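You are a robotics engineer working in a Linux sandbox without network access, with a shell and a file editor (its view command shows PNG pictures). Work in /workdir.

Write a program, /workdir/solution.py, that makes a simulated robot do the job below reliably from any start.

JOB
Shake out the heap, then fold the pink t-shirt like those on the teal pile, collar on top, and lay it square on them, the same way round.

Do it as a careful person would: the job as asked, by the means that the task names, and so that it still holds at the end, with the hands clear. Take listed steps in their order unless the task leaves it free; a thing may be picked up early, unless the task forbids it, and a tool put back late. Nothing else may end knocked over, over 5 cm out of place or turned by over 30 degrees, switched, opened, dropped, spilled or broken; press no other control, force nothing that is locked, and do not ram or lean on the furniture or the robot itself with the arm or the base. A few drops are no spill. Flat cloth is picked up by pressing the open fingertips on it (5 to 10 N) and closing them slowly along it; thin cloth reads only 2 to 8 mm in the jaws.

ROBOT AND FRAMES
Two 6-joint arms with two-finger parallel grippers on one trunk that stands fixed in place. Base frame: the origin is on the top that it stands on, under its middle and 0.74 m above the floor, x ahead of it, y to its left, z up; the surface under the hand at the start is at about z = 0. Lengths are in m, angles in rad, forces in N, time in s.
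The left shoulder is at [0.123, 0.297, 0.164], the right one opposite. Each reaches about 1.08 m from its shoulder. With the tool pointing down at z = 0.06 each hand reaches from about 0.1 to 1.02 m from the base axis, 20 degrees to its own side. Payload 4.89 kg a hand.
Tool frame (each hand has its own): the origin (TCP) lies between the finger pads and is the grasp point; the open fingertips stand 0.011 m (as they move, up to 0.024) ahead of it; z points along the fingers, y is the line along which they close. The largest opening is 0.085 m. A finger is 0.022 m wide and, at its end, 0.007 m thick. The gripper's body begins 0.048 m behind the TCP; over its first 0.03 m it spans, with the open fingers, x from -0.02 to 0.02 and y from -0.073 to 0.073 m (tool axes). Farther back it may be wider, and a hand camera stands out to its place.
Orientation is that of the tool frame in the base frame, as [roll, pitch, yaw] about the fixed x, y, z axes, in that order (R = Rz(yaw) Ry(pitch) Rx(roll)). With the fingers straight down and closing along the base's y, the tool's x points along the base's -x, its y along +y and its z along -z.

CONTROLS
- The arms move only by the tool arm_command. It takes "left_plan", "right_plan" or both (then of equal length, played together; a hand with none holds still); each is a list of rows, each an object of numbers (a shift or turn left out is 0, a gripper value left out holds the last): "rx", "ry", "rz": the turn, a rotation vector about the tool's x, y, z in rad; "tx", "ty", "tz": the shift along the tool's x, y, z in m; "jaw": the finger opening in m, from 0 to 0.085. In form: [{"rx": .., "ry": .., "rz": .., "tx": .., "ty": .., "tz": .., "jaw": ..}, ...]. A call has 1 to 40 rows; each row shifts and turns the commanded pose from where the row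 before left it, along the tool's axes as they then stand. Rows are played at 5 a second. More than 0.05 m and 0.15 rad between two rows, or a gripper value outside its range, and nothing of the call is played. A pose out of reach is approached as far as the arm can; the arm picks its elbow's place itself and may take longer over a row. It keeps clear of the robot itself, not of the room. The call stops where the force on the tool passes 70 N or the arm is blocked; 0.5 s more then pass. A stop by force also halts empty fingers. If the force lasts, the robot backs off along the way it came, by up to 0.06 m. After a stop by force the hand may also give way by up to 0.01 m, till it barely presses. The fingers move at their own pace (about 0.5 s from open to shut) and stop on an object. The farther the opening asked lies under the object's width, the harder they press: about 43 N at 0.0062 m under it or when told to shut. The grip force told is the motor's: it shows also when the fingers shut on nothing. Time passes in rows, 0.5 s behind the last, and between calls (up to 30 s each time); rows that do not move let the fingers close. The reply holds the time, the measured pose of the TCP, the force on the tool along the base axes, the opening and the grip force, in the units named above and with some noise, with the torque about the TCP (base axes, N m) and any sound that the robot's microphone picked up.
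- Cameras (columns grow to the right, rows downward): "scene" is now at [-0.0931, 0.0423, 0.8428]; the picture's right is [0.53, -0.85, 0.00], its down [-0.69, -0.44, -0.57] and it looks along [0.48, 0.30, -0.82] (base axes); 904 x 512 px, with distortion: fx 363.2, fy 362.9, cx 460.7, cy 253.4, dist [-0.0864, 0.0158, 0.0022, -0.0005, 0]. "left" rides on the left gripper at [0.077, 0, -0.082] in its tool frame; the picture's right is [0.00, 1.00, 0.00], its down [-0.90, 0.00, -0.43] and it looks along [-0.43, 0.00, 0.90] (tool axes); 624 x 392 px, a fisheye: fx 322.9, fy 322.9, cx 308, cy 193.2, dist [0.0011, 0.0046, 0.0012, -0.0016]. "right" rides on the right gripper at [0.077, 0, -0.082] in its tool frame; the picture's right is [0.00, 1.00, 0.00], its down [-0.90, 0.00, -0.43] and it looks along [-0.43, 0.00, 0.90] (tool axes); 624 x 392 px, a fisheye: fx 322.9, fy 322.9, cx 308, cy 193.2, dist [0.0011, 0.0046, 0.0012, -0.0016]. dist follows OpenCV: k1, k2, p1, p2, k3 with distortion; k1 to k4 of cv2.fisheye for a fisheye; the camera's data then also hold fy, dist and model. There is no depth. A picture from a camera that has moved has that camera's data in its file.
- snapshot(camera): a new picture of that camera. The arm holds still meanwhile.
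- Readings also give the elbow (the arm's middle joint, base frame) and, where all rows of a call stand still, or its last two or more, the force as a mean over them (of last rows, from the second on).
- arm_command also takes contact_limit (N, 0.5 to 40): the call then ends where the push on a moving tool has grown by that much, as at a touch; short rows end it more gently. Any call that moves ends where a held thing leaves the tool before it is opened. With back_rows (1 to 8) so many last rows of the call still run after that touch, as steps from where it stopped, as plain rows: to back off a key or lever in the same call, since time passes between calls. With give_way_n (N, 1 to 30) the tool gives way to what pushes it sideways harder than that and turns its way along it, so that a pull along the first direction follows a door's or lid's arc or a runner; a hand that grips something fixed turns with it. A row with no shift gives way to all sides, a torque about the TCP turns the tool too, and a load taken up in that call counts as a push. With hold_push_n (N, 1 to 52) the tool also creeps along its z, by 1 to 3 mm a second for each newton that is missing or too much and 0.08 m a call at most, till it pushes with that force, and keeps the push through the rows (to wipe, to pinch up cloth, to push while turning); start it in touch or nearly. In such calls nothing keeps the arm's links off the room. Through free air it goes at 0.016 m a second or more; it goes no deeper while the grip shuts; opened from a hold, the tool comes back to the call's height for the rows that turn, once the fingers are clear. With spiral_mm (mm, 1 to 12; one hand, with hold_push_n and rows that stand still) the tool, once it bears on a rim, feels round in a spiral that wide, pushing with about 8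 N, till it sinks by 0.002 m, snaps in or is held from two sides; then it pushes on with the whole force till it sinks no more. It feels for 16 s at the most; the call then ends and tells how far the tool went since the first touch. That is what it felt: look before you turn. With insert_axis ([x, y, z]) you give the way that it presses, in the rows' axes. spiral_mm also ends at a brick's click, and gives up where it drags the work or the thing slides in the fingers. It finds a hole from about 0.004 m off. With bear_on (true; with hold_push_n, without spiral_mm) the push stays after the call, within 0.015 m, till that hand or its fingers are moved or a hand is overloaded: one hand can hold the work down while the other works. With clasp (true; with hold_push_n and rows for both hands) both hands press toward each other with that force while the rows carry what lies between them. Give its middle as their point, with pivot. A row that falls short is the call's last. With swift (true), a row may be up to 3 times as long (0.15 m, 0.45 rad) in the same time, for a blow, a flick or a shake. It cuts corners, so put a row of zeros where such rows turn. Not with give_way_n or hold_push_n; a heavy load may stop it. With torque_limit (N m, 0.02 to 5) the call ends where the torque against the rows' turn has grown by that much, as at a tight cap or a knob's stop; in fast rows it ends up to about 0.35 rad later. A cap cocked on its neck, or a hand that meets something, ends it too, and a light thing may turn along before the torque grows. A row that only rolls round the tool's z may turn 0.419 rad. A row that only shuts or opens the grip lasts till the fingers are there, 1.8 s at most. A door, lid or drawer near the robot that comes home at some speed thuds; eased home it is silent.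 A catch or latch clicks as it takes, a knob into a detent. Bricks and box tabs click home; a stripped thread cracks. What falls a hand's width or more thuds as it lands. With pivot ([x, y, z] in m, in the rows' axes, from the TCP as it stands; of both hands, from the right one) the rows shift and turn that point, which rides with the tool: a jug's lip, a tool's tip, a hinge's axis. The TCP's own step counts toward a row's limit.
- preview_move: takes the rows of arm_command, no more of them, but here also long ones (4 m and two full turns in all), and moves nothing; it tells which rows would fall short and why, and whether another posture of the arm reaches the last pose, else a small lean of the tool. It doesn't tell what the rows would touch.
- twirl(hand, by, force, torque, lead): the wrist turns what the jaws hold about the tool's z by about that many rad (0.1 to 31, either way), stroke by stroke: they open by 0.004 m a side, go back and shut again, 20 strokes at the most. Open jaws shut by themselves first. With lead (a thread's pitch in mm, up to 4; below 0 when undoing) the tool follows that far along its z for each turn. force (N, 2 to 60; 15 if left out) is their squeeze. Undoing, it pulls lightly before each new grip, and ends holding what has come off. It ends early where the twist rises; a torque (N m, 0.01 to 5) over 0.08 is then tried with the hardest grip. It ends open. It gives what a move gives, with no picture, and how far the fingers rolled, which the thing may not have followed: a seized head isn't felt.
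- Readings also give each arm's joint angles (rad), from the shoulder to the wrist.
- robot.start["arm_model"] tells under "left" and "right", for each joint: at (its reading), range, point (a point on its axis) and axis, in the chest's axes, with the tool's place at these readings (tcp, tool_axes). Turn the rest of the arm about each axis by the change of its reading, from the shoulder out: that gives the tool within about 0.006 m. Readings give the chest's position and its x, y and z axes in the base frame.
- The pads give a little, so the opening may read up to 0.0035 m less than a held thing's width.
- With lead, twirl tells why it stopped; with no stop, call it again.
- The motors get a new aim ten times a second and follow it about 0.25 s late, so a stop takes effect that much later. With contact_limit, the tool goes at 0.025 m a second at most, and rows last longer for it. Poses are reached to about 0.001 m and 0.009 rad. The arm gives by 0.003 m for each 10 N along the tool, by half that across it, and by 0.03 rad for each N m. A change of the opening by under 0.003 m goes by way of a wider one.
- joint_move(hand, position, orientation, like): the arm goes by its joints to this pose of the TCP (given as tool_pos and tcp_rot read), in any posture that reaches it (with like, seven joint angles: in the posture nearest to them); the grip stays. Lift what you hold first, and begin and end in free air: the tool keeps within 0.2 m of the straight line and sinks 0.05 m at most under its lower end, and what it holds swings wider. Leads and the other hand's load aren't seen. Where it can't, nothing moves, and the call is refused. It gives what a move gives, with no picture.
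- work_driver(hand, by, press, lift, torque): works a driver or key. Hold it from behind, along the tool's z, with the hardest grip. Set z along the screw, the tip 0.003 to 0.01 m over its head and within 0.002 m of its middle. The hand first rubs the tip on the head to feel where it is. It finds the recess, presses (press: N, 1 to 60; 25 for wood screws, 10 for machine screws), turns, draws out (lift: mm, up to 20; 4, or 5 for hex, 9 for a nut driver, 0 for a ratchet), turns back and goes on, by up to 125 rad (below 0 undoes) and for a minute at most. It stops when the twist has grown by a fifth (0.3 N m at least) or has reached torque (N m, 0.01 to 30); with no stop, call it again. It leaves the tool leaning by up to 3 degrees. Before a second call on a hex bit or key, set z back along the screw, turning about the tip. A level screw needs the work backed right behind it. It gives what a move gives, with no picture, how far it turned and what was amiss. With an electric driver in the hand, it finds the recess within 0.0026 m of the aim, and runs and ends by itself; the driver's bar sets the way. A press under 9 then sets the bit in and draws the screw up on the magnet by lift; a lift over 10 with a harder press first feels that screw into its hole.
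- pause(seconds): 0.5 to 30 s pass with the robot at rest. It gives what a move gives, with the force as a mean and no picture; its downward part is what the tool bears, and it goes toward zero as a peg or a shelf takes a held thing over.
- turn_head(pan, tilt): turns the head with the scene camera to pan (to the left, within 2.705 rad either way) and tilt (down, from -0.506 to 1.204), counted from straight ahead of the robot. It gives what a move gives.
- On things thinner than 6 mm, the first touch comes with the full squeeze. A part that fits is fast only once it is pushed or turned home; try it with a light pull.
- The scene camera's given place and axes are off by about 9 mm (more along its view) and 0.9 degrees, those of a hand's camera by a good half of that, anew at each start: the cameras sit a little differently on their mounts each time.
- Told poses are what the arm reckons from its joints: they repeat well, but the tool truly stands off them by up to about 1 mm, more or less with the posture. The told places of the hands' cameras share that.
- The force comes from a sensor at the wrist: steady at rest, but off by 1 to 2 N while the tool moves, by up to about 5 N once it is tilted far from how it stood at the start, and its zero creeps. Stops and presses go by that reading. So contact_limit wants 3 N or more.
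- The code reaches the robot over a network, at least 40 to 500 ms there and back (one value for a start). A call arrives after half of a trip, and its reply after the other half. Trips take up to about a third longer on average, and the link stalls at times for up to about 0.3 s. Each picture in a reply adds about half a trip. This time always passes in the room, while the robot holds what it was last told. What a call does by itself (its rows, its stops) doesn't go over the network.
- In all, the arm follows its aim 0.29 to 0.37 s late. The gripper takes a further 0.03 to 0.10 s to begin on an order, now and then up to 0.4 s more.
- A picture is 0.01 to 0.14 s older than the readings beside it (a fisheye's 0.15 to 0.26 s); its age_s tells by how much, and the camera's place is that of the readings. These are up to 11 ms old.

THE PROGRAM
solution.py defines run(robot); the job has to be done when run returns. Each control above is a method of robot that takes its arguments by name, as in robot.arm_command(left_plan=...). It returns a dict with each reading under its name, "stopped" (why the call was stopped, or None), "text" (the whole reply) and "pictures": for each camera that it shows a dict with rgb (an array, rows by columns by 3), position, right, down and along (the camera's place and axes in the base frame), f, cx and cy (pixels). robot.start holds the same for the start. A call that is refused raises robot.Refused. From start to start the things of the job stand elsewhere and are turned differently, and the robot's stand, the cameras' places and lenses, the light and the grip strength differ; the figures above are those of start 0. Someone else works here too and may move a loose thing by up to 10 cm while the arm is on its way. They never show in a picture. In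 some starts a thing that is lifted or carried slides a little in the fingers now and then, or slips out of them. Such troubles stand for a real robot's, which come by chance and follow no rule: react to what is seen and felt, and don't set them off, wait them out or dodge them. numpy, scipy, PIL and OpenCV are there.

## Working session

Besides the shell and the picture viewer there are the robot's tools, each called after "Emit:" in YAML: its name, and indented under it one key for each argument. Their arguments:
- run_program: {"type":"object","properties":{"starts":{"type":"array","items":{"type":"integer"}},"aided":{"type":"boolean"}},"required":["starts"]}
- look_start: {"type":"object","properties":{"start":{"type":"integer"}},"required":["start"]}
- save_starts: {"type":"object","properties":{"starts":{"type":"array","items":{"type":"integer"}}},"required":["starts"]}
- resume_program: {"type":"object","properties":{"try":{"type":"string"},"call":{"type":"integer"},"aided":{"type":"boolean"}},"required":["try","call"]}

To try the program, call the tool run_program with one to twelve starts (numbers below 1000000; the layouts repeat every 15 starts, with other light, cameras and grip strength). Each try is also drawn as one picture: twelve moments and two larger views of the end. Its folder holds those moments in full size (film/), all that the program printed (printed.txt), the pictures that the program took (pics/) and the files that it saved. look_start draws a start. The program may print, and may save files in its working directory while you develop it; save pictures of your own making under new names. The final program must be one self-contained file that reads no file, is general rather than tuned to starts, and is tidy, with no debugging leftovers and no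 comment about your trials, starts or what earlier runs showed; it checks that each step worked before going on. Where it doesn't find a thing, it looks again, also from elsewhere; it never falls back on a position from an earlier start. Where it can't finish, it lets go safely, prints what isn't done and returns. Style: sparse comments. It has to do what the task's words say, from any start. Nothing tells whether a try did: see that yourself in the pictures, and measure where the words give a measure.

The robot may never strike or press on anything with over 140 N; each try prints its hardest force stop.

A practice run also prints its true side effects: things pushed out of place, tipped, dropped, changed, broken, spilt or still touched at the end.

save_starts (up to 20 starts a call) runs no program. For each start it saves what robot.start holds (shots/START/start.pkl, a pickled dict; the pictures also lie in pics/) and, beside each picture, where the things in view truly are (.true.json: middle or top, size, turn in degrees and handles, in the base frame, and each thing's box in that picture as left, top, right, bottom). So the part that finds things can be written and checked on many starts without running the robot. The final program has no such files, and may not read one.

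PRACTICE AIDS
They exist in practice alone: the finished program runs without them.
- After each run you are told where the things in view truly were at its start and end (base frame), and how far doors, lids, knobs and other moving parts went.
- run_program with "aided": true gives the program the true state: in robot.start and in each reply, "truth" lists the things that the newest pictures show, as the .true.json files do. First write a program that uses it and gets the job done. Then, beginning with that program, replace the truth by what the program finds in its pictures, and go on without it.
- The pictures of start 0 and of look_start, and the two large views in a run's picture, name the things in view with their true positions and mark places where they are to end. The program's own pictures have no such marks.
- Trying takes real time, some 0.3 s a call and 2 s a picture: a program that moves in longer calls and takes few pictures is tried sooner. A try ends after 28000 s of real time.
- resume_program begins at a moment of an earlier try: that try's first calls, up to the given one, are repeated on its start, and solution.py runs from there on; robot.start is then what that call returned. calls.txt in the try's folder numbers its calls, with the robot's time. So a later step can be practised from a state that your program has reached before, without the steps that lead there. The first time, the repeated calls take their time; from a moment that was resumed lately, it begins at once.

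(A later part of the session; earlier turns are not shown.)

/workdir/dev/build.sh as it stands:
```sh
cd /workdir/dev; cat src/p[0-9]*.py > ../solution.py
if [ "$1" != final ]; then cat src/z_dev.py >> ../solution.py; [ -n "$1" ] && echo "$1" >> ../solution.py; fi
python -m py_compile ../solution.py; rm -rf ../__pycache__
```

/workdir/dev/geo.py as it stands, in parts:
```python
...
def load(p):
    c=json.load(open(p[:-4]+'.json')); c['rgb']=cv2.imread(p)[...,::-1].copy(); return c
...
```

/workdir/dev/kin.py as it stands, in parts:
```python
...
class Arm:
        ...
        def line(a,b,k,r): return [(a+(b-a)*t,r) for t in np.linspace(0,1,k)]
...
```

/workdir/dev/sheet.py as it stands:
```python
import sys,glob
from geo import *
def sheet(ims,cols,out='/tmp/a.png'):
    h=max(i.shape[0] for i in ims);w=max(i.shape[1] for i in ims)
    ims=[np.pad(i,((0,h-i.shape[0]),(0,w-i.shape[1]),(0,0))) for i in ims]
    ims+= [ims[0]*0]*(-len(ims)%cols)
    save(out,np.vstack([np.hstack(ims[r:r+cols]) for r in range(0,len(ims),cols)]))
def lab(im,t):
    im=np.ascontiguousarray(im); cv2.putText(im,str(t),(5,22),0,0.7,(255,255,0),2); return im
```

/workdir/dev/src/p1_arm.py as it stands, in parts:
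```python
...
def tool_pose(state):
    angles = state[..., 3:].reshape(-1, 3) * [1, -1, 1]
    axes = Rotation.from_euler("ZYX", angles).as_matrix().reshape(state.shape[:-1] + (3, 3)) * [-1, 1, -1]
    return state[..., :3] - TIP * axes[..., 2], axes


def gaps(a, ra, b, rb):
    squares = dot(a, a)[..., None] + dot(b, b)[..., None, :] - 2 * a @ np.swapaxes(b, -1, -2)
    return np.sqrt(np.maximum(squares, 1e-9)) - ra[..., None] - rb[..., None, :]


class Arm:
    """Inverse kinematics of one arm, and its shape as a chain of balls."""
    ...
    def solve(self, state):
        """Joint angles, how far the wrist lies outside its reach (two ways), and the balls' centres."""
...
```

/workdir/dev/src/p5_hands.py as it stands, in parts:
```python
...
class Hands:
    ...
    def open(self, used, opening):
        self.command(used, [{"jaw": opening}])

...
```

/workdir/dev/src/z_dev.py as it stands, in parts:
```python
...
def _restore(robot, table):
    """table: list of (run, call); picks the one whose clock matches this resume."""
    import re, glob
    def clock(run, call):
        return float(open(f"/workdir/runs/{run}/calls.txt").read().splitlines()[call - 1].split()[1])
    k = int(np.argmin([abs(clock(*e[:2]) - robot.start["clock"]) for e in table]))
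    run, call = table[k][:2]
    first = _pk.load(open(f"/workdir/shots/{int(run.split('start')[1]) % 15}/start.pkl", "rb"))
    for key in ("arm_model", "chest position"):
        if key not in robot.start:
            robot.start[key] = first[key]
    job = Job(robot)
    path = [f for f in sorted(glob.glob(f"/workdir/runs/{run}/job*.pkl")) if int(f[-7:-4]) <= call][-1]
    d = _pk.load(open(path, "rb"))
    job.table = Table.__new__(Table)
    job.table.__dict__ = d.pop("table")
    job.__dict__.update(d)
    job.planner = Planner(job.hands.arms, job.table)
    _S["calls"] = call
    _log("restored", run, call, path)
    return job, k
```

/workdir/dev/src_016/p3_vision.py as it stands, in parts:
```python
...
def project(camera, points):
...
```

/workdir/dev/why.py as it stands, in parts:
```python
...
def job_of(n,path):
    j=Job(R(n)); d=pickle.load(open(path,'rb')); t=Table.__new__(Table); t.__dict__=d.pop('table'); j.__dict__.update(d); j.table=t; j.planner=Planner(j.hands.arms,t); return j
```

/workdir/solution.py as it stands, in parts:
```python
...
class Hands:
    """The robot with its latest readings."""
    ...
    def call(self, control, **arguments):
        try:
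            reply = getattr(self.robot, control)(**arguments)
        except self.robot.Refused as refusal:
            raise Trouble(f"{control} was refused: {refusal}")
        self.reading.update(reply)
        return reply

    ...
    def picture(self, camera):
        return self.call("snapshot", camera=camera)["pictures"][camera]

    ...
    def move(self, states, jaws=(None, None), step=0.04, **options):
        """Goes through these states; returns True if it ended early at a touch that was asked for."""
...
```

```bash
cd /workdir/runs/020_start0; ls; ls film pics | head -70; sed -n 92,106p calls.txt | cut -c1-400; sed -n 118,140p log.txt | cut -c1-200
```

```text
calls.txt
film
film.png
job014.pkl
job032.pkl
job050.pkl
job063.pkl
job076.pkl
job092.pkl
log.txt
look013.pkl
look017.pkl
look035.pkl
look053.pkl
look066.pkl
look079.pkl
look082.pkl
look113.pkl
pics
printed.txt
route02.pkl
route03.pkl
route04.pkl
route05.pkl
route07.pkl
short094.pkl
short096.pkl
short098.pkl
short100.pkl
short108.pkl
short110.pkl
solution.py
truth01.pkl
truth02.pkl
truth03.pkl
truth04.pkl
truth05.pkl
truth06.pkl
truth07.pkl
truth08.pkl
v01.png
v02.png
v03.png
v04.png
v05.png
v06.png
v07.png
v08.png
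film:
00_0s.png
01_6s.png
02_10s.png
03_30s.png
04_43s.png
05_66s.png
06_79s.png
07_96s.png
08_111s.png
09_136s.png
10_157s.png
11_178s.png

pics:
000_left.json
000_left.png
000_right.json
000_right.png
000_scene.json
000_scene.png
002_scene.json
002_scene.png
004_scene.json
004_scene.png
006_scene.json
006_scene.png
008_scene.json
008_scene.png
010_scene.json
010_scene.png
013_right.json
013_right.png
018_left.json
018_left.png
023_left.json
023_left.png
024_right.json
024_right.png
042_left.json
042_left.png
046_left.json
046_left.png
047_right.json
047_right.png
065_left.json
065_left.png
069_left.json
069_left.png
070_right.json
070_right.png
081_left.json
081_left.png
085_left.json
085_left.png
086_right.json
086_right.png
096_left.json
096_left.png
099_right.json
099_right.png
104_left.json
104_left.png
105_right.json
105_right.png
135_right.json
135_right.png
92 165.1 s arm_command
93 165.8 s preview_move
94 165.9 s preview_move
95 166.3 s preview_move
96 166.4 s preview_move
97 166.6 s preview_move
98 166.7 s preview_move
99 167.1 s preview_move
100 167.2 s preview_move
101 167.4 s preview_move
102 168.8 s arm_command
103 169.4 s preview_move
104 170.6 s arm_command
105 171.1 s preview_move
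106 172.2 s arm_command
[ 90  161.1]     cmd 16 {} stop None gap [6.4, 6.1] F [1.0, 0.0, -1.0] [0.0, 1.0, 0.0] at [[0.05, -0.12, 0.07, -1.75, 0.37, -0.05], [0.04, -0.2, 0.07, 1.41, -0.01, -0.08]]
[ 91  162.3]     cmd 1 {} stop None gap [21.5, 22.0] F [0.0, 1.0, -1.0] [-0.0, 0.0, 0.0] at [[0.05, -0.12, 0.07, -1.75, 0.37, -0.05], [0.04, -0.2, 0.07, 1.41, -0.01, -0.08]]
[ 92  165.1]     cmd 10 {} stop None gap [21.5, 22.0] F [-0.0, 1.0, -0.0] [0.0, 1.0, -0.0] at [[0.02, -0.12, 0.19, -1.78, 0.23, -0.21], [0.0, -0.19, 0.19, 1.4, 0.05, -0.12]]
[ 92  165.1] < step False cpu 6.5
[ 92  165.1] > step
[ 94  165.1]   preview says short left hand would fall short: row 3 (row 3: the arm would meet the other arm; short by 0.039 m and 0.105 rad; no clear posture reaches the last pose from here; it does 
[ 96  165.1]   preview says short left hand would fall short: row 21 (row 21: the arm would meet the other arm; short by 0.011 m and 0.035 rad; no clear posture reaches the last pose from here; it doe
[ 98  165.1]   preview says short left hand would fall short: row 3 (row 3: the arm would meet the other arm; short by 0.01 m and 0.035 rad; no clear posture reaches the last pose from here; it does w
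[100  165.1]   preview says short left hand would fall short: row 20 (row 20: the arm would meet the other arm; short by 0.005 m and 0.017 rad; no clear posture reaches the last pose from here; it doe
[101  165.1]   chose look from above (1, Route(1 cost 0.036 strain 0.0015)) failed 0 cpu 0.9
[102  168.8]   cmd 8 {} stop stopped in row 4 (left hand): the force on the tool passed its limit at 96 N (the readings are from after the stop) (hand on the other arm); the commanded pose is now the 
[103  168.8]   chose look from above (1, Route(1 cost 0.032 strain 0.0000)) failed 0 cpu 0.1
[104  170.6]   cmd 8 {} stop stopped in row 3 (left hand): the force on the tool passed its limit at 102 N (the readings are from after the stop) (hand on the other arm); the commanded pose is now the
[105  170.6]   chose look from above (1, Route(1 cost 0.038 strain 0.0000)) failed 0 cpu 0.1
[106  172.2]   cmd 12 {} stop stopped in row 3 (left hand): the force on the tool passed its limit at 96 N (the readings are from after the stop) (hand on the other arm); the commanded pose is now the
[108  172.2]   preview says short left hand would fall short: row 2 (row 2: the arm would meet the other arm; short by 0.007 m and 0.017 rad; no clear posture reaches the last pose from here; it does 
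[110  172.2]   preview says short left hand would fall short: row 18 (row 18: the arm would meet the other arm; short by 0.006 m and 0.017 rad; no clear posture reaches the last pose from here; it doe
[111  172.2]   chose look from above (1, Route(1 cost 0.052 strain 0.0004)) failed 0 cpu 0.5
[112  178.1]   cmd 17 {} stop None gap [21.5, 85.3] F [0.0, 1.0, -1.0] [0.0, -0.0, -0.0] at [[0.0, -0.13, 0.29, -0.26, 0.06, -0.26], [0.14, -0.1, 0.38, 1.29, -0.26, 0.04]]
[113  178.1]   picture 8 Patch(area 0.0378 at [0.123, -0.18] cut 0.000)
[113  178.1]     < shows_print True cpu 0.0
[113  178.1]   < untidiness 0.6075 cpu 0.0
[113  178.1] < step True cpu 3.5
```

```bash
cd /workdir/dev; cat > t.py <<'E'
from why import *
j=job_of(0,'/workdir/runs/020_start0/job092.pkl')
S=[[[0.02, -0.12, 0.19, -1.78, 0.23, -0.21], [0.0, -0.19, 0.19, 1.4, 0.05, -0.12]],
[[0.04, -0.11, 0.23, -1.63, 0.24, -0.32], [0.04, -0.19, 0.24, 1.47, -0.05, -0.18]],
[[0.05, -0.11, 0.24, -1.53, 0.28, -0.37], [0.08, -0.19, 0.26, 1.6, -0.04, -0.21]],
[[0.07, -0.11, 0.25, -1.45, 0.28, -0.43], [0.11, -0.18, 0.26, 1.68, -0.06, -0.26]],
[[0.01, -0.17, 0.38, -2.49, -0.24, -0.03], [-0.05, -0.26, 0.27, 0.82, 0.2, -0.24]]]
def rep(s):
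    s=np.array(s); b=[a.solve(x)[2] for a,x in zip(j.hands.arms,s)]
    g=gaps(b[0],Arm.RADII,b[1],Arm.RADII); o=np.argsort(g.ravel())[:6]
    print([(int(k//31),int(k%31),round(float(g.ravel()[k]),3)) for k in o], j.hands.arms[1].solve(s[1])[0])
for s in S: rep(s)
for n in (94,96,98,100,108,110):
    st=pickle.load(open(f'/workdir/runs/020_start0/short{n:03d}.pkl','rb')); print(n,len(st)); 
    for s in st[:4]: print('  ',s.ravel()); rep(s)
E
python t.py | head -60; grep "preview says" /workdir/runs/020_start0/log.txt | cut -c1-420 | head -3; cd /workdir/runs/020_start0; python -c "
import sys; sys.path.insert(0,'/workdir/dev')
from sheet import sheet; import cv2
sheet([cv2.resize(cv2.imread(f'film/{f}')[...,::-1],(800,600)) for f in ('10_157s.png','11_178s.png')],2)"
```

```text
[(25, 25, 0.019), (27, 25, 0.026), (25, 27, 0.028), (26, 27, 0.034), (28, 29, 0.038), (25, 24, 0.04)] [ 1.379 -0.751  2.398  1.7    1.69  -0.021]
[(25, 25, 0.019), (27, 25, 0.025), (25, 27, 0.027), (27, 26, 0.039), (26, 27, 0.04), (25, 24, 0.042)] [ 1.279 -0.699  2.245  1.531  1.757 -0.194]
[(25, 25, 0.023), (25, 27, 0.031), (27, 25, 0.036), (27, 26, 0.041), (24, 25, 0.042), (26, 27, 0.045)] [ 1.128 -0.749  2.231  1.543  1.776 -0.483]
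[(25, 25, 0.014), (25, 27, 0.022), (27, 25, 0.022), (26, 27, 0.034), (27, 26, 0.035), (28, 28, 0.039)] [ 1.077 -0.724  2.243  1.62   1.818 -0.623]
[(24, 17, 0.033), (24, 21, 0.035), (25, 24, 0.036), (25, 23, 0.037), (24, 23, 0.037), (24, 18, 0.038)] [ 1.865 -0.704  2.165  1.347  1.861  1.086]
94 4
   [ 0.019 -0.117  0.186 -1.781  0.227 -0.206  0.001 -0.19   0.185  1.403  0.049 -0.122]
[(25, 25, 0.02), (27, 25, 0.028), (25, 27, 0.031), (26, 27, 0.035), (25, 24, 0.04), (28, 29, 0.04)] [ 1.375 -0.749  2.41   1.714  1.691 -0.028]
   [ 0.068 -0.144  0.252 -1.694  0.078 -0.146 -0.019 -0.208  0.203  1.336 -0.023 -0.051]
[(27, 25, 0.02), (27, 24, 0.029), (29, 27, 0.034), (25, 24, 0.038), (27, 27, 0.039), (29, 25, 0.042)] [ 1.366 -0.765  2.344  1.554  1.621  0.029]
   [ 0.106 -0.183  0.317 -1.58  -0.083 -0.077 -0.033 -0.22   0.222  1.266 -0.097  0.033]
[(27, 24, 0.02), (27, 23, 0.032), (27, 25, 0.04), (25, 23, 0.044), (24, 21, 0.044), (24, 22, 0.044)] [ 1.301 -0.775  2.283  1.412  1.534  0.035]
   [ 0.132 -0.224  0.381 -1.459 -0.246 -0.    -0.04  -0.237  0.239  1.183 -0.161  0.146]
[(24, 17, 0.02), (27, 23, 0.02), (27, 21, 0.025), (25, 17, 0.031), (27, 22, 0.033), (24, 18, 0.034)] [ 1.126 -0.848  2.249  1.231  1.434 -0.057]
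96 22
   [ 0.019 -0.117  0.186 -1.781  0.227 -0.206  0.001 -0.19   0.185  1.403  0.049 -0.122]
[(25, 25, 0.02), (27, 25, 0.028), (25, 27, 0.031), (26, 27, 0.035), (25, 24, 0.04), (28, 29, 0.04)] [ 1.375 -0.749  2.41   1.714  1.691 -0.028]
   [ 0.064 -0.067  0.207 -1.596  0.191 -0.197  0.042 -0.205  0.207  1.133 -0.011 -0.157]
[(25, 25, 0.069), (27, 25, 0.073), (27, 26, 0.078), (25, 24, 0.079), (24, 24, 0.083), (29, 26, 0.088)] [ 1.208 -0.756  2.34   1.561  1.726  0.076]
   [ 0.096 -0.01   0.228 -1.416  0.161 -0.179  0.083 -0.223  0.228  0.882 -0.068 -0.185]
[(25, 24, 0.125), (27, 26, 0.126), (25, 25, 0.126), (27, 25, 0.129), (24, 23, 0.13), (24, 24, 0.13)] [ 0.995 -0.751  2.271  1.432  1.747  0.115]
   [ 0.128  0.045  0.249 -1.24   0.13  -0.16   0.125 -0.24   0.25   0.659 -0.126 -0.205]
[(23, 22, 0.174), (23, 21, 0.175), (21, 22, 0.176), (24, 23, 0.176), (24, 21, 0.178), (22, 22, 0.179)] [ 0.767 -0.719  2.198  1.332  1.761  0.109]
98 4
   [ 0.019 -0.117  0.186 -1.781  0.227 -0.206  0.001 -0.19   0.185  1.403  0.049 -0.122]
[(25, 25, 0.02), (27, 25, 0.028), (25, 27, 0.031), (26, 27, 0.035), (25, 24, 0.04), (28, 29, 0.04)] [ 1.375 -0.749  2.41   1.714  1.691 -0.028]
   [ 0.045 -0.139  0.25  -2.035  0.066 -0.128 -0.004 -0.211  0.201  1.276  0.008 -0.156]
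[(25, 24, 0.02), (27, 25, 0.02), (25, 25, 0.025), (27, 24, 0.03), (24, 23, 0.033), (29, 25, 0.034)] [ 1.427 -0.752  2.357  1.589  1.726  0.153]
   [ 0.069 -0.166  0.312 -2.289 -0.1   -0.049 -0.006 -0.233  0.217  1.15  -0.031 -0.182]
[(25, 24, 0.02), (25, 23, 0.021), (24, 21, 0.021), (27, 24, 0.021), (24, 23, 0.023), (24, 22, 0.025)] [ 1.438 -0.761  2.302  1.459  1.736  0.292]
   [ 0.089 -0.205  0.383 -2.514 -0.248 -0.    -0.002 -0.253  0.225  1.035 -0.054 -0.22 ]
[(25, 21, 0.02), (26, 17, 0.02), (24, 18, 0.02), (25, 18, 0.02), (27, 23, 0.02), (24, 22, 0.022)] [ 1.423 -0.783  2.28   1.363  1.754  0.394]
100 21
   [ 0.019 -0.117  0.186 -1.781  0.227 -0.206  0.001 -0.19   0.185  1.403  0.049 -0.122]
[(25, 25, 0.02), (27, 25, 0.028), (25, 27, 0.031), (26, 27, 0.035), (25, 24, 0.04), (28, 29, 0.04)] [ 1.375 -0.749  2.41   1.714  1.691 -0.028]
   [ 0.064 -0.067  0.207 -1.603  0.191 -0.198  0.041 -0.203  0.207  1.291 -0.039 -0.116]
[(25, 25, 0.066), (27, 25, 0.072), (25, 24, 0.076), (24, 24, 0.079), (27, 26, 0.082), (24, 25, 0.088)] [ 1.167 -0.762  2.337  1.551  1.691 -0.124]
   [ 0.096 -0.01   0.228 -1.43   0.161 -0.18   0.082 -0.219  0.229  1.184 -0.118 -0.105]
[(25, 25, 0.124), (25, 24, 0.124), (24, 24, 0.128), (27, 25, 0.128), (24, 23, 0.129), (23, 21, 0.132)] [ 0.945 -0.756  2.266  1.421  1.701 -0.239]
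   [ 0.127  0.045  0.25  -1.263  0.13  -0.161  0.123 -0.235  0.251  1.083 -0.192 -0.092]
[(23, 22, 0.175), (23, 21, 0.176), (21, 22, 0.177), (24, 23, 0.177), (25, 24, 0.179), (22, 22, 0.179)] [ 0.737 -0.717  2.191  1.323  1.722 -0.343]
108 3
   [ 0.07  -0.106  0.252 -1.451  0.284 -0.429  0.112 -0.182  0.264  1.677 -0.065 -0.262]
[(25, 25, 0.02), (25, 27, 0.029), (27, 25, 0.029), (27, 26, 0.041), (26, 27, 0.041), (24, 25, 0.044)] [ 1.068 -0.726  2.232  1.606  1.821 -0.63 ]
   [ 0.101 -0.131  0.32  -1.479  0.028 -0.211  0.087 -0.228  0.262  1.428 -0.057 -0.349]
[(27, 24, 0.018), (27, 25, 0.019), (29, 25, 0.03), (25, 24, 0.034), (25, 25, 0.04), (29, 27, 0.045)] [ 1.207 -0.805  2.255  1.475  1.924 -0.236]
   [ 0.134 -0.191  0.382 -1.45  -0.249 -0.     0.064 -0.257  0.266  1.19  -0.043 -0.436]
[(24, 17, 0.02), (27, 24, 0.026), (25, 17, 0.032), (23, 17, 0.036), (27, 25, 0.039), (29, 25, 0.042)] [ 1.383 -0.77   2.221  1.32   1.99   0.211]
110 19
   [ 0.07  -0.106  0.252 -1.451  0.284 -0.429  0.112 -0.182  0.264  1.677 -0.065 -0.262]
[(25, 25, 0.02), (25, 27, 0.029), (27, 25, 0.029), (27, 26, 0.041), (26, 27, 0.041), (24, 25, 0.044)] [ 1.068 -0.726  2.232  1.606  1.821 -0.63 ]
   [ 0.101 -0.046  0.268 -1.335  0.249 -0.392  0.141 -0.208  0.28   1.491 -0.105 -0.257]
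[(25, 25, 0.092), (27, 25, 0.096), (25, 24, 0.101), (27, 26, 0.108), (27, 24, 0.109), (24, 24, 0.11)] [ 0.923 -0.732  2.184  1.505  1.843 -0.589]
   [ 0.132  0.012  0.284 -1.223  0.214 -0.355  0.17  -0.232  0.295  1.306 -0.147 -0.252]
[(27, 25, 0.163), (25, 24, 0.163), (25, 25, 0.164), (27, 24, 0.165), (27, 26, 0.173), (24, 24, 0.173)] [ 0.768 -0.717  2.131  1.421  1.862 -0.557]
   [ 0.162  0.068  0.301 -1.117  0.179 -0.319  0.199 -0.255  0.31   1.125 -0.192 -0.249]
[(27, 24, 0.223), (25, 24, 0.224), (25, 23, 0.226), (24, 23, 0.226), (24, 21, 0.227), (27, 25, 0.227)] [ 0.622 -0.675  2.07   1.35   1.881 -0.52 ]
[ 94  165.1]   preview says short left hand would fall short: row 3 (row 3: the arm would meet the other arm; short by 0.039 m and 0.105 rad; no clear posture reaches the last pose from here; it does with the tool turned by [-0.262, -0.035, 0.0] rad about the base axes)
[ 96  165.1]   preview says short left hand would fall short: row 21 (row 21: the arm would meet the other arm; short by 0.011 m and 0.035 rad; no clear posture reaches the last pose from here; it does with the tool turned by [-0.262, -0.035, 0.0] rad about the base axes)
[ 98  165.1]   preview says short left hand would fall short: row 3 (row 3: the arm would meet the other arm; short by 0.01 m and 0.035 rad; no clear posture reaches the last pose from here; it does with the tool turned by [-0.262, 0.052, -0.052] rad about the base axes)
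```

View /tmp/a.png

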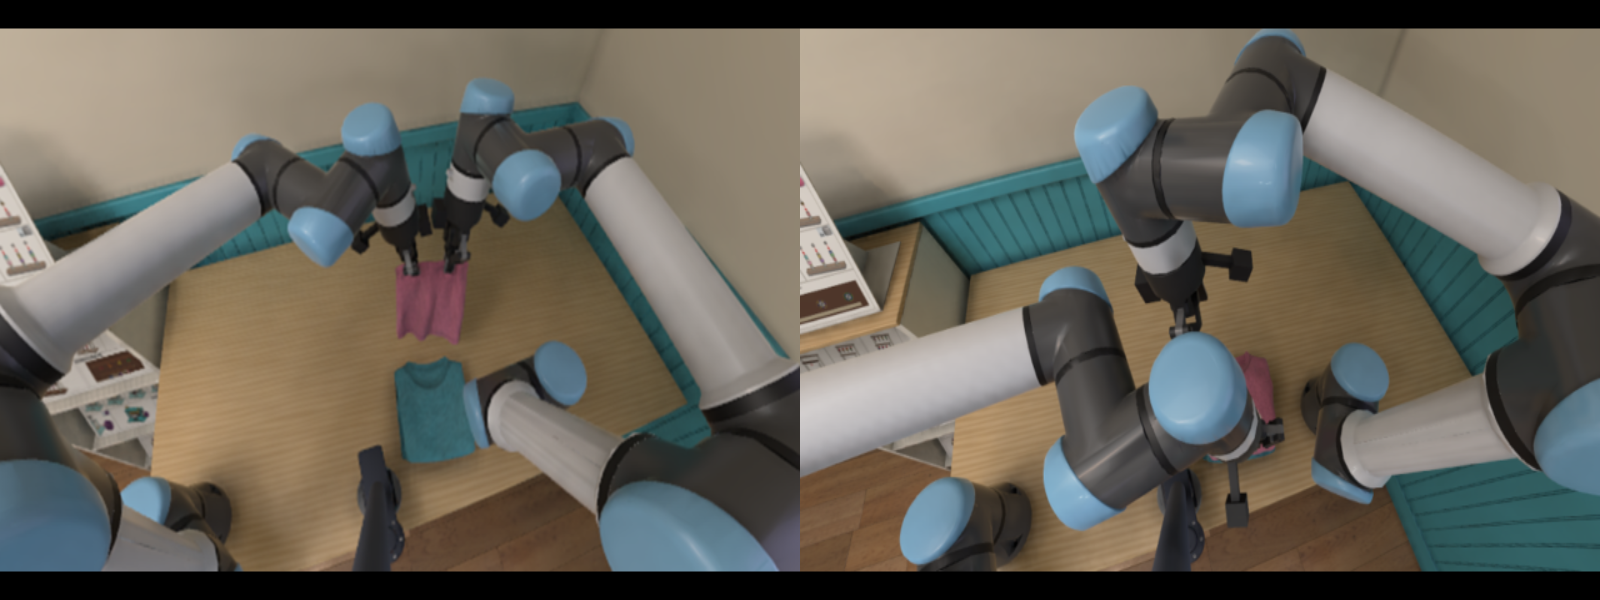

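```bash
cd /workdir/runs/020_start0; python -c "
import sys; sys.path.insert(0,'/workdir/dev')
from sheet import sheet; import cv2
a=cv2.imread('film/10_157s.png')[...,::-1]; b=cv2.imread('film/11_178s.png')[...,::-1]; print(a.shape)
h,w=a.shape[:2]
def g(x): return (255*(x/255.)**0.55).astype('uint8')
c=lambda im,x0,x1,y0,y1: g(cv2.resize(im[int(y0*h):int(y1*h),int(x0*w):int(x1*w)],(700,700),interpolation=cv2.INTER_CUBIC))
sheet([c(a,0.41,0.66,0.2,0.53),c(b,0.36,0.61,0.28,0.61)],2)"; ls /workdir/runs/020_start0/film /workdir/start0 /workdir/start0/pics /workdir/pics | head -60
```

```text
(400, 640, 3)
/workdir/pics:

/workdir/runs/020_start0/film:
00_0s.png
01_6s.png
02_10s.png
03_30s.png
04_43s.png
05_66s.png
06_79s.png
07_96s.png
08_111s.png
09_136s.png
10_157s.png
11_178s.png

/workdir/start0:
pics

/workdir/start0/pics:
000_left.json
000_left.png
000_right.json
000_right.png
000_scene.json
000_scene.png
```

View /tmp/a.png

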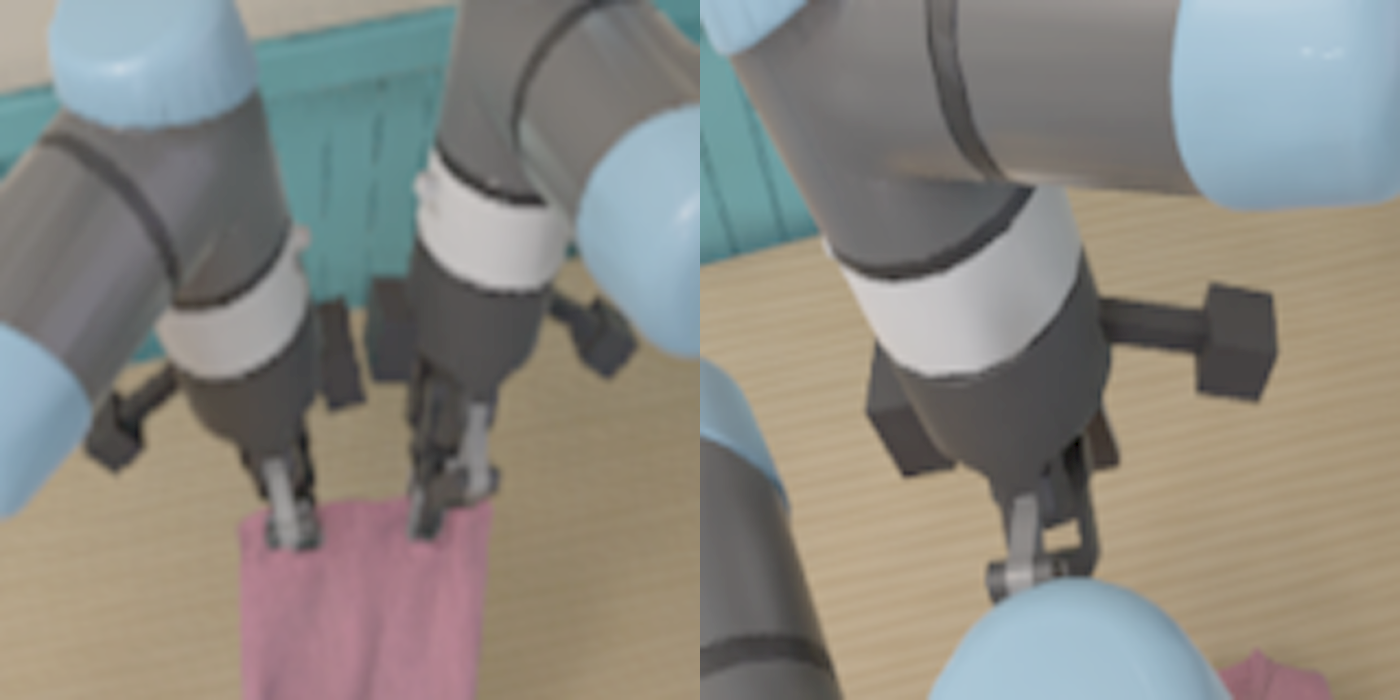

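```bash
cd /workdir/dev; cat > /tmp/exp.py <<'E'

def run(robot):
    h = Hands(robot)
    s = h.state
    s[1] = [0.36, -0.08, 0.36, 0, 0, 0]
    s[0] = [0.40, 0.22, 0.44, -1.57, 0, 0]
    h.move([s])
    s[0] = [0.36, 0.17, 0.40, -1.57, 0.9, 0]
    h.move([s])
    h.call("turn_head", pan=-0.2, tilt=0.75)
    out = []
    for yaw, jaw in ((0, 0.085), (0.78, 0.085), (1.57, 0.085), (1.57, 0.0), (0, 0.0), (-1.57, 0.085)):
        s[1, 3] = yaw
        h.move([s, s, s], jaws=(0.085, jaw))
        h.call("pause", seconds=0.5)
        out.append((h.state, h.picture("left"), h.picture("scene")))
    _pk.dump(out, open("out.pkl", "wb"))
E
sh build.sh "$(cat /tmp/exp.py)"; tail -5 ../solution.py
```

```text
        s[1, 3] = yaw
        h.move([s, s, s], jaws=(0.085, jaw))
        h.call("pause", seconds=0.5)
        out.append((h.state, h.picture("left"), h.picture("scene")))
    _pk.dump(out, open("out.pkl", "wb"))
```

Emit:
run_program:
  starts: [0]
  aided: true

```text
start 0: the program ran to its end; ended at 30 s after 27 calls; force stops 0; side effects: none; picture: runs/021_start0/film.png
truly, at the start (base frame, m): pink t-shirt middle [0.362, 0.413, 0.032], its own corners (two of the hem, then the upper outer ends) [[0.281, 0.382, 0.002], [0.353, 0.416, 0.002], [0.429, 0.326, 0.001], [0.291, 0.474, 0.001]], the middle of its top edge [0.455, 0.404, 0.002], 20% lying open; stick pin leaflet middle [0.574, 0.815, 0.353], turned -90.0 degrees
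truly, at the end (base frame, m): pink t-shirt middle [0.362, 0.413, 0.032], its own corners (two of the hem, then the upper outer ends) [[0.281, 0.382, 0.002], [0.353, 0.416, 0.002], [0.429, 0.326, 0.001], [0.291, 0.474, 0.001]], the middle of its top edge [0.455, 0.404, 0.002], 20% lying open; folded teal t-shirt middle [0.129, -0.175, 0.031], turned -100.0 degrees; folded teal t-shirt middle [0.139, -0.178, 0.01], turned -102.0 degrees
```

```bash
cd /workdir/dev; cat > t.py <<'E'
from zoom import *
out=pickle.load(open('/workdir/runs/021_start0/out.pkl','rb'))
ims=[]
for st,l,s in out:
    tcp,ax=tool_pose(st[1])
    cam=l
    # redraw on the plane through the tool axis facing the camera
    n=cam['position']-tcp; k=0 if abs(n@ax[:,0])<abs(n@ax[:,1]) else 1
    a,b=np.meshgrid(np.linspace(-0.125,0.125,500),np.linspace(-0.22,0.03,500))
    P3=tcp+a[...,None]*ax[:,k]+b[...,None]*ax[:,2]
    im=cv2.remap(np.ascontiguousarray(cam['rgb']),project(cam,P3).astype(np.float32),None,cv2.INTER_CUBIC)
    im=(255*(im/255.)**0.6).astype('uint8')
    for v in np.arange(-0.12,0.121,0.02):
        x=int((v+0.125)*2000); cv2.line(im,(x,0),(x,8 if abs(v)>1e-6 else 499),(255,255,0),1); cv2.putText(im,f'{v*100:.0f}',(x-8,22),0,0.4,(255,0,0))
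    for v in np.arange(-0.2,0.021,0.02):
        y=int((v+0.22)*2000); cv2.line(im,(0,y),(8,y),(255,255,0),1); cv2.putText(im,f'{v*100:.0f}',(10,y+4),0,0.4,(255,0,0))
    print(k, (cam['position']-tcp)@ax)
    ims.append(im)
sheet(ims,3)
E
python t.py
```

```text
0 [ 0.001  0.378 -0.023]
0 [-0.264  0.269 -0.024]
1 [-0.377  0.001 -0.021]
1 [-0.379  0.003 -0.023]
0 [ 0.001  0.379 -0.026]
1 [ 0.378  0.    -0.025]
```

View /tmp/a.png

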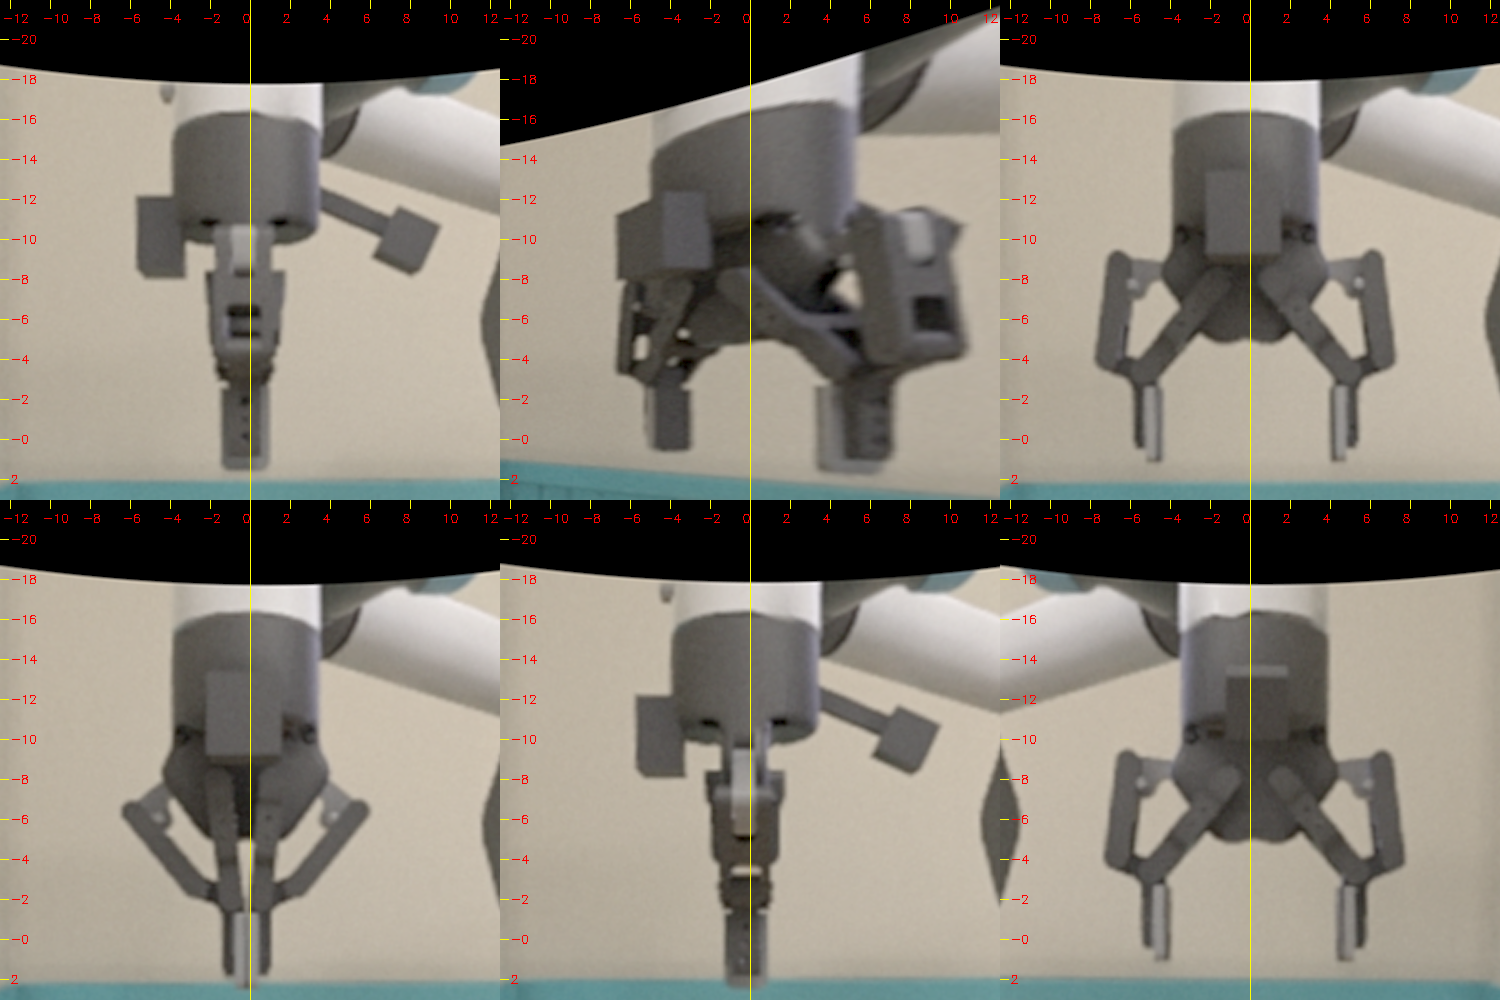

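```bash
cd /workdir/dev; python ev.py 019 020; python sm.py 020; python - <<'E'
import pickle,glob
T=pickle.load(open(sorted(glob.glob('/workdir/runs/020_start0/truth*.pkl'))[-1],'rb'))
for t in T: print({k:v for k,v in t.items() if k not in('box',)})
E
```

```text
019/ 11 W  173  156 y   -2   -7 xback -101 -106 neck  101    6 hemx   82   76 top 79 | seen x -117  111 y -102   93 | pile err   -1   -7    0
019/  2 W  194  165 y  -12    1 xback -110 -106 neck   97   -0 hemx   59   81 top 78 | seen x -123  109 y -118   92 | pile err    2   -2   -1
019_start3 not on pile
019/  4 W  166  170 y  -13  -12 xback -106  -99 neck  112   -5 hemx   89   59 top 80 | seen x -113  115 y -106   88 | pile err    3   -2    0
019/  5 W  184  158 y   12    4 xback -112 -119 neck   95   17 hemx   78   60 top 77 | seen x -125  113 y -100  107 | pile err    1   -2    0
019/  6 W  203  162 y  -21   -8 xback  -99 -101 neck   95  -20 hemx  107   98 top 75 | seen x -106  109 y -126   97 | pile err    3   -4   -0
019_start7 not on pile
019/  9 W  187  175 y  -21  -12 xback -104 -106 neck   86   -6 hemx   77   73 top 86 | seen x -123  101 y -123   76 | pile err    0   -7    0
020/  0 W  173  144 y   -9   -2 xback -105 -109 neck  103   -0 hemx   69   46 top 85 | seen x -116  109 y -101   87 | pile err    1   -3    0
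020_start1 not on pile
020/ 10 W  172  158 y  -15  -18 xback -112 -110 neck   93  -26 hemx   76   67 top 80 | seen x -118  107 y -114   69 | pile err    1   -9    1
020/ 12 W  191  153 y    3   16 xback -116 -100 neck   86   15 hemx   87   59 top 85 | seen x -113  107 y  -85  118 | pile err   -4   11    0
020_start13 not on pile
020_start14 not on pile
020_start3 not on pile
020/  7 W  188  169 y   -7   -0 xback -108  -97 neck   93    2 hemx   83   71 top 85 | seen x -108  108 y -103   95 | pile err   -2   -4   -0
020/  8 W  193  157 y   -9    6 xback -107 -105 neck  108   -9 hemx   86   70 top 78 | seen x -112  120 y  -97  107 | pile err    6   -4    0
020_start9 not on pile
020_0: #1 #2 m11.6 CORNERS (2.0,3.2) s0.43 #3 m2.5 HEM (2.9,3.5) s0.27 #4 m0.6 SIDE (5.5,4.3) #5 m0.7 SIDE (4.9,5.2) #6 m0.5 #7 STACK (7.2,6.4) STOP[102 stopped in row 4 (left hand): ] STOP[104 stopped in row 3 (left hand): ] STOP[106 stopped in row 3 (left hand): ] #8 U0.61
020_1: #1 #2 m11.7 CORNERS (4.0,2.0) s0.40 #3 m2.4 HEM (1.7,2.0) s0.31 #4 m1.2 HEM (3.3,3.3) s0.29 #5 m0.5 SIDE (6.9,7.3) #6 m0.7 SIDE (6.9,5.9) #7 m0.6 #8 STACK (7.6,7.9) #9 U1.12 UNSTACK (3.3,2.3) !ed early: out of reach! RECOVER #10 m5.6 CORNERS (2.3,2.0) s0.48 #11 m4.2 CORNERS (2.6,5.0) s0.40 #12 m3.3 CORNERS (5.9,3.6) s0.43 #13 m2.6 HEM (3.3,3.3) s0.28 #14 m1.6 CORNERS (5.9,7.3) s0.36 #15 m1.7 HEM (2.6,3.3) s0.28
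020_10: #1 #2 m12.2 CORNERS (4.7,2.5) s0.40 #3 m2.6 HEM (3.6,3.2) s0.27 #4 m0.7 SIDE (5.5,6.5) #5 m0.8 SIDE (6.1,6.5) #6 m0.7 #7 STACK (8.0,7.6) #8 U0.73
020_12: #1 #2 m11.4 CORNERS (1.7,2.8) s0.42 #3 m2.4 HEM (2.0,3.6) s0.28 #4 m0.8 SIDE (4.5,4.5) #5 m0.9 SIDE (4.5,4.8) #6 m0.6 #7 STACK (7.6,8.4) #8 U0.94
020_13: #1 #2 m11.7 CORNERS (2.2,1.9) s0.41 #3 m3.0 HEM (3.0,1.9) s0.27 #4 m1.4 CORNERS (3.0,4.1) s0.43 #5 m2.3 HEM (3.3,2.2) s0.29 #6 m1.2 CORNERS (3.7,3.7) s0.41 #7 m2.2 HEM (3.3,3.0) s0.28 #8 m1.4 CORNERS (3.0,3.3) s0.42 #9 m2.2 HEM (3.0,2.2) s0.28 #10 m1.6 CORNERS (2.2,3.3) s0.40 #11 m2.4 HEM (3.3,4.1) s0.28 #12 m1.4 CORNERS (3.0,3.7) s0.39 #13 m2.3 HEM (2.2,3.3) s0.28 #14 m1.2 CORNERS (3.3,3.7) s0.44
020_14: #1 #2 m11.7 CORNERS (2.3,3.9) s0.42 #3 m2.5 HEM (3.2,4.8) s0.27 #4 m0.6 SIDE (4.4,5.3) #5 m0.9 SIDE (5.3,4.8) #6 m0.6 #7 STACK (6.4,8.0) #8 U1.04 UNSTACK (6.9,3.7) s0.12 #9 m6.1 CORNERS (0.0,6.9) (0.0,6.9) (1.6,6.9) s0.47 #10 m3.0 CORNERS (2.3,3.2) s0.45 #11 m2.5 HEM (2.3,2.3) s0.29 #12 m1.6 CORNERS (3.7,3.9) s0.37 #13 m2.6 HEM (1.6,3.7) s0.28 #14 m1.3 CORNERS (3.9,4.8) s0.39 #15 m2.5 HEM (2.3,2.8) s0.28
020_3: #1 #2 m12.2 CORNERS (2.8,3.9) s0.41 #3 m2.7 HEM (4.5,4.8) s0.27 #4 m1.5 CORNERS (4.5,3.9) s0.28 #5 m0.9 SIDE (5.3,5.9) #6 m0.6 SIDE (6.4,5.9) #7 m0.6 #8 STACK (6.4,8.1) #9 U1.08 UNSTACK (6.7,6.7) s0.11 #10 m5.5 CORNERS (2.0,6.7) !ped out of the fingers! RECOVER #11 m6.0 CORNERS (4.5,3.1) s0.41 #12 m2.7 CORNERS (4.8,5.6) s0.48 #13 m3.4 CORNERS (2.0,5.9) s0.45 #14 m2.3 HEM (3.1,3.9) s0.28 #15 m1.0 SIDE (7.6,6.4)
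020_7: #1 #2 m11.7 CORNERS (2.3,3.2) s0.41 #3 m2.2 HEM (2.9,6.0) s0.27 #4 m0.6 SIDE (6.0,4.8) #5 m0.7 SIDE (5.6,4.4) #6 m0.4 #7 STACK (7.5,7.2) #8 U0.64
020_8: #1 #2 m11.9 CORNERS (4.9,4.9) s0.43 #3 m2.5 HEM (4.9,2.3) s0.28 #4 m0.6 SIDE (5.2,3.6) #5 m0.7 SIDE (4.9,5.2) #6 m0.5 #7 STACK (8.8,8.5) STOP[101 stopped in row 40 (left hand):] #8 U0.90
020_9: #1 #2 m11.7 CORNERS (4.0,2.0) s0.40 #3 m2.5 HEM (2.3,3.2) s0.28 #4 m1.1 CORNERS (4.0,4.0) s0.33 #5 m2.7 HEM (3.2,2.3) s0.28 #6 m1.6 CORNERS (3.2,4.3) s0.38 #7 m1.3 HEM (2.3,4.0) s0.27 #8 m1.7 CORNERS (4.3,5.6) s0.40 #9 m1.5 HEM (3.2,2.9) s0.27 #10 m0.4 SIDE (4.3,4.3) #11 m0.6 SIDE (4.0,4.3) #12 m0.6 #13 STACK noway ! the shirt to the pile! RECOVER #14 m0.6 #15 STACK noway ! the shirt to the pile! RECOVER #16 m0.6 #17 STACK noway ! the shirt to the pile! RECOVER
{'name': 'pink t-shirt', 'centre': [0.118, -0.177, 0.059], 'corners': [[0.013, -0.23, 0.064], [0.201, -0.285, 0.05], [0.24, -0.116, 0.052], [0.034, -0.087, 0.062]], 'top_z': 0.085, 'own_corners': [[0.2, -0.172, 0.058], [0.165, -0.238, 0.062], [0.152, -0.153, 0.071], [0.131, -0.215, 0.058]], 'lies_open': 0.26, 'neck': [0.23, -0.193, 0.048]}
{'name': 'folded teal t-shirt', 'centre': [0.129, -0.175, 0.031], 'size': [0.189, 0.229, 0.021], 'yaw': -100.0, 'tilt': 0, 'foot_top_z': [0.021, 0.042]}
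{'name': 'folded teal t-shirt', 'centre': [0.139, -0.178, 0.01], 'size': [0.189, 0.229, 0.021], 'yaw': -102.0, 'tilt': 0, 'foot_top_z': [-0.002, 0.022]}
```

```bash
cd /workdir/dev; python zoom.py 400 4 020_start0:8 020_start7:8 020_start8:8 020_start10:8 020_start12:8 020_start14:8 020_start1:9 020_start3:9
```

```text
(no output)
```

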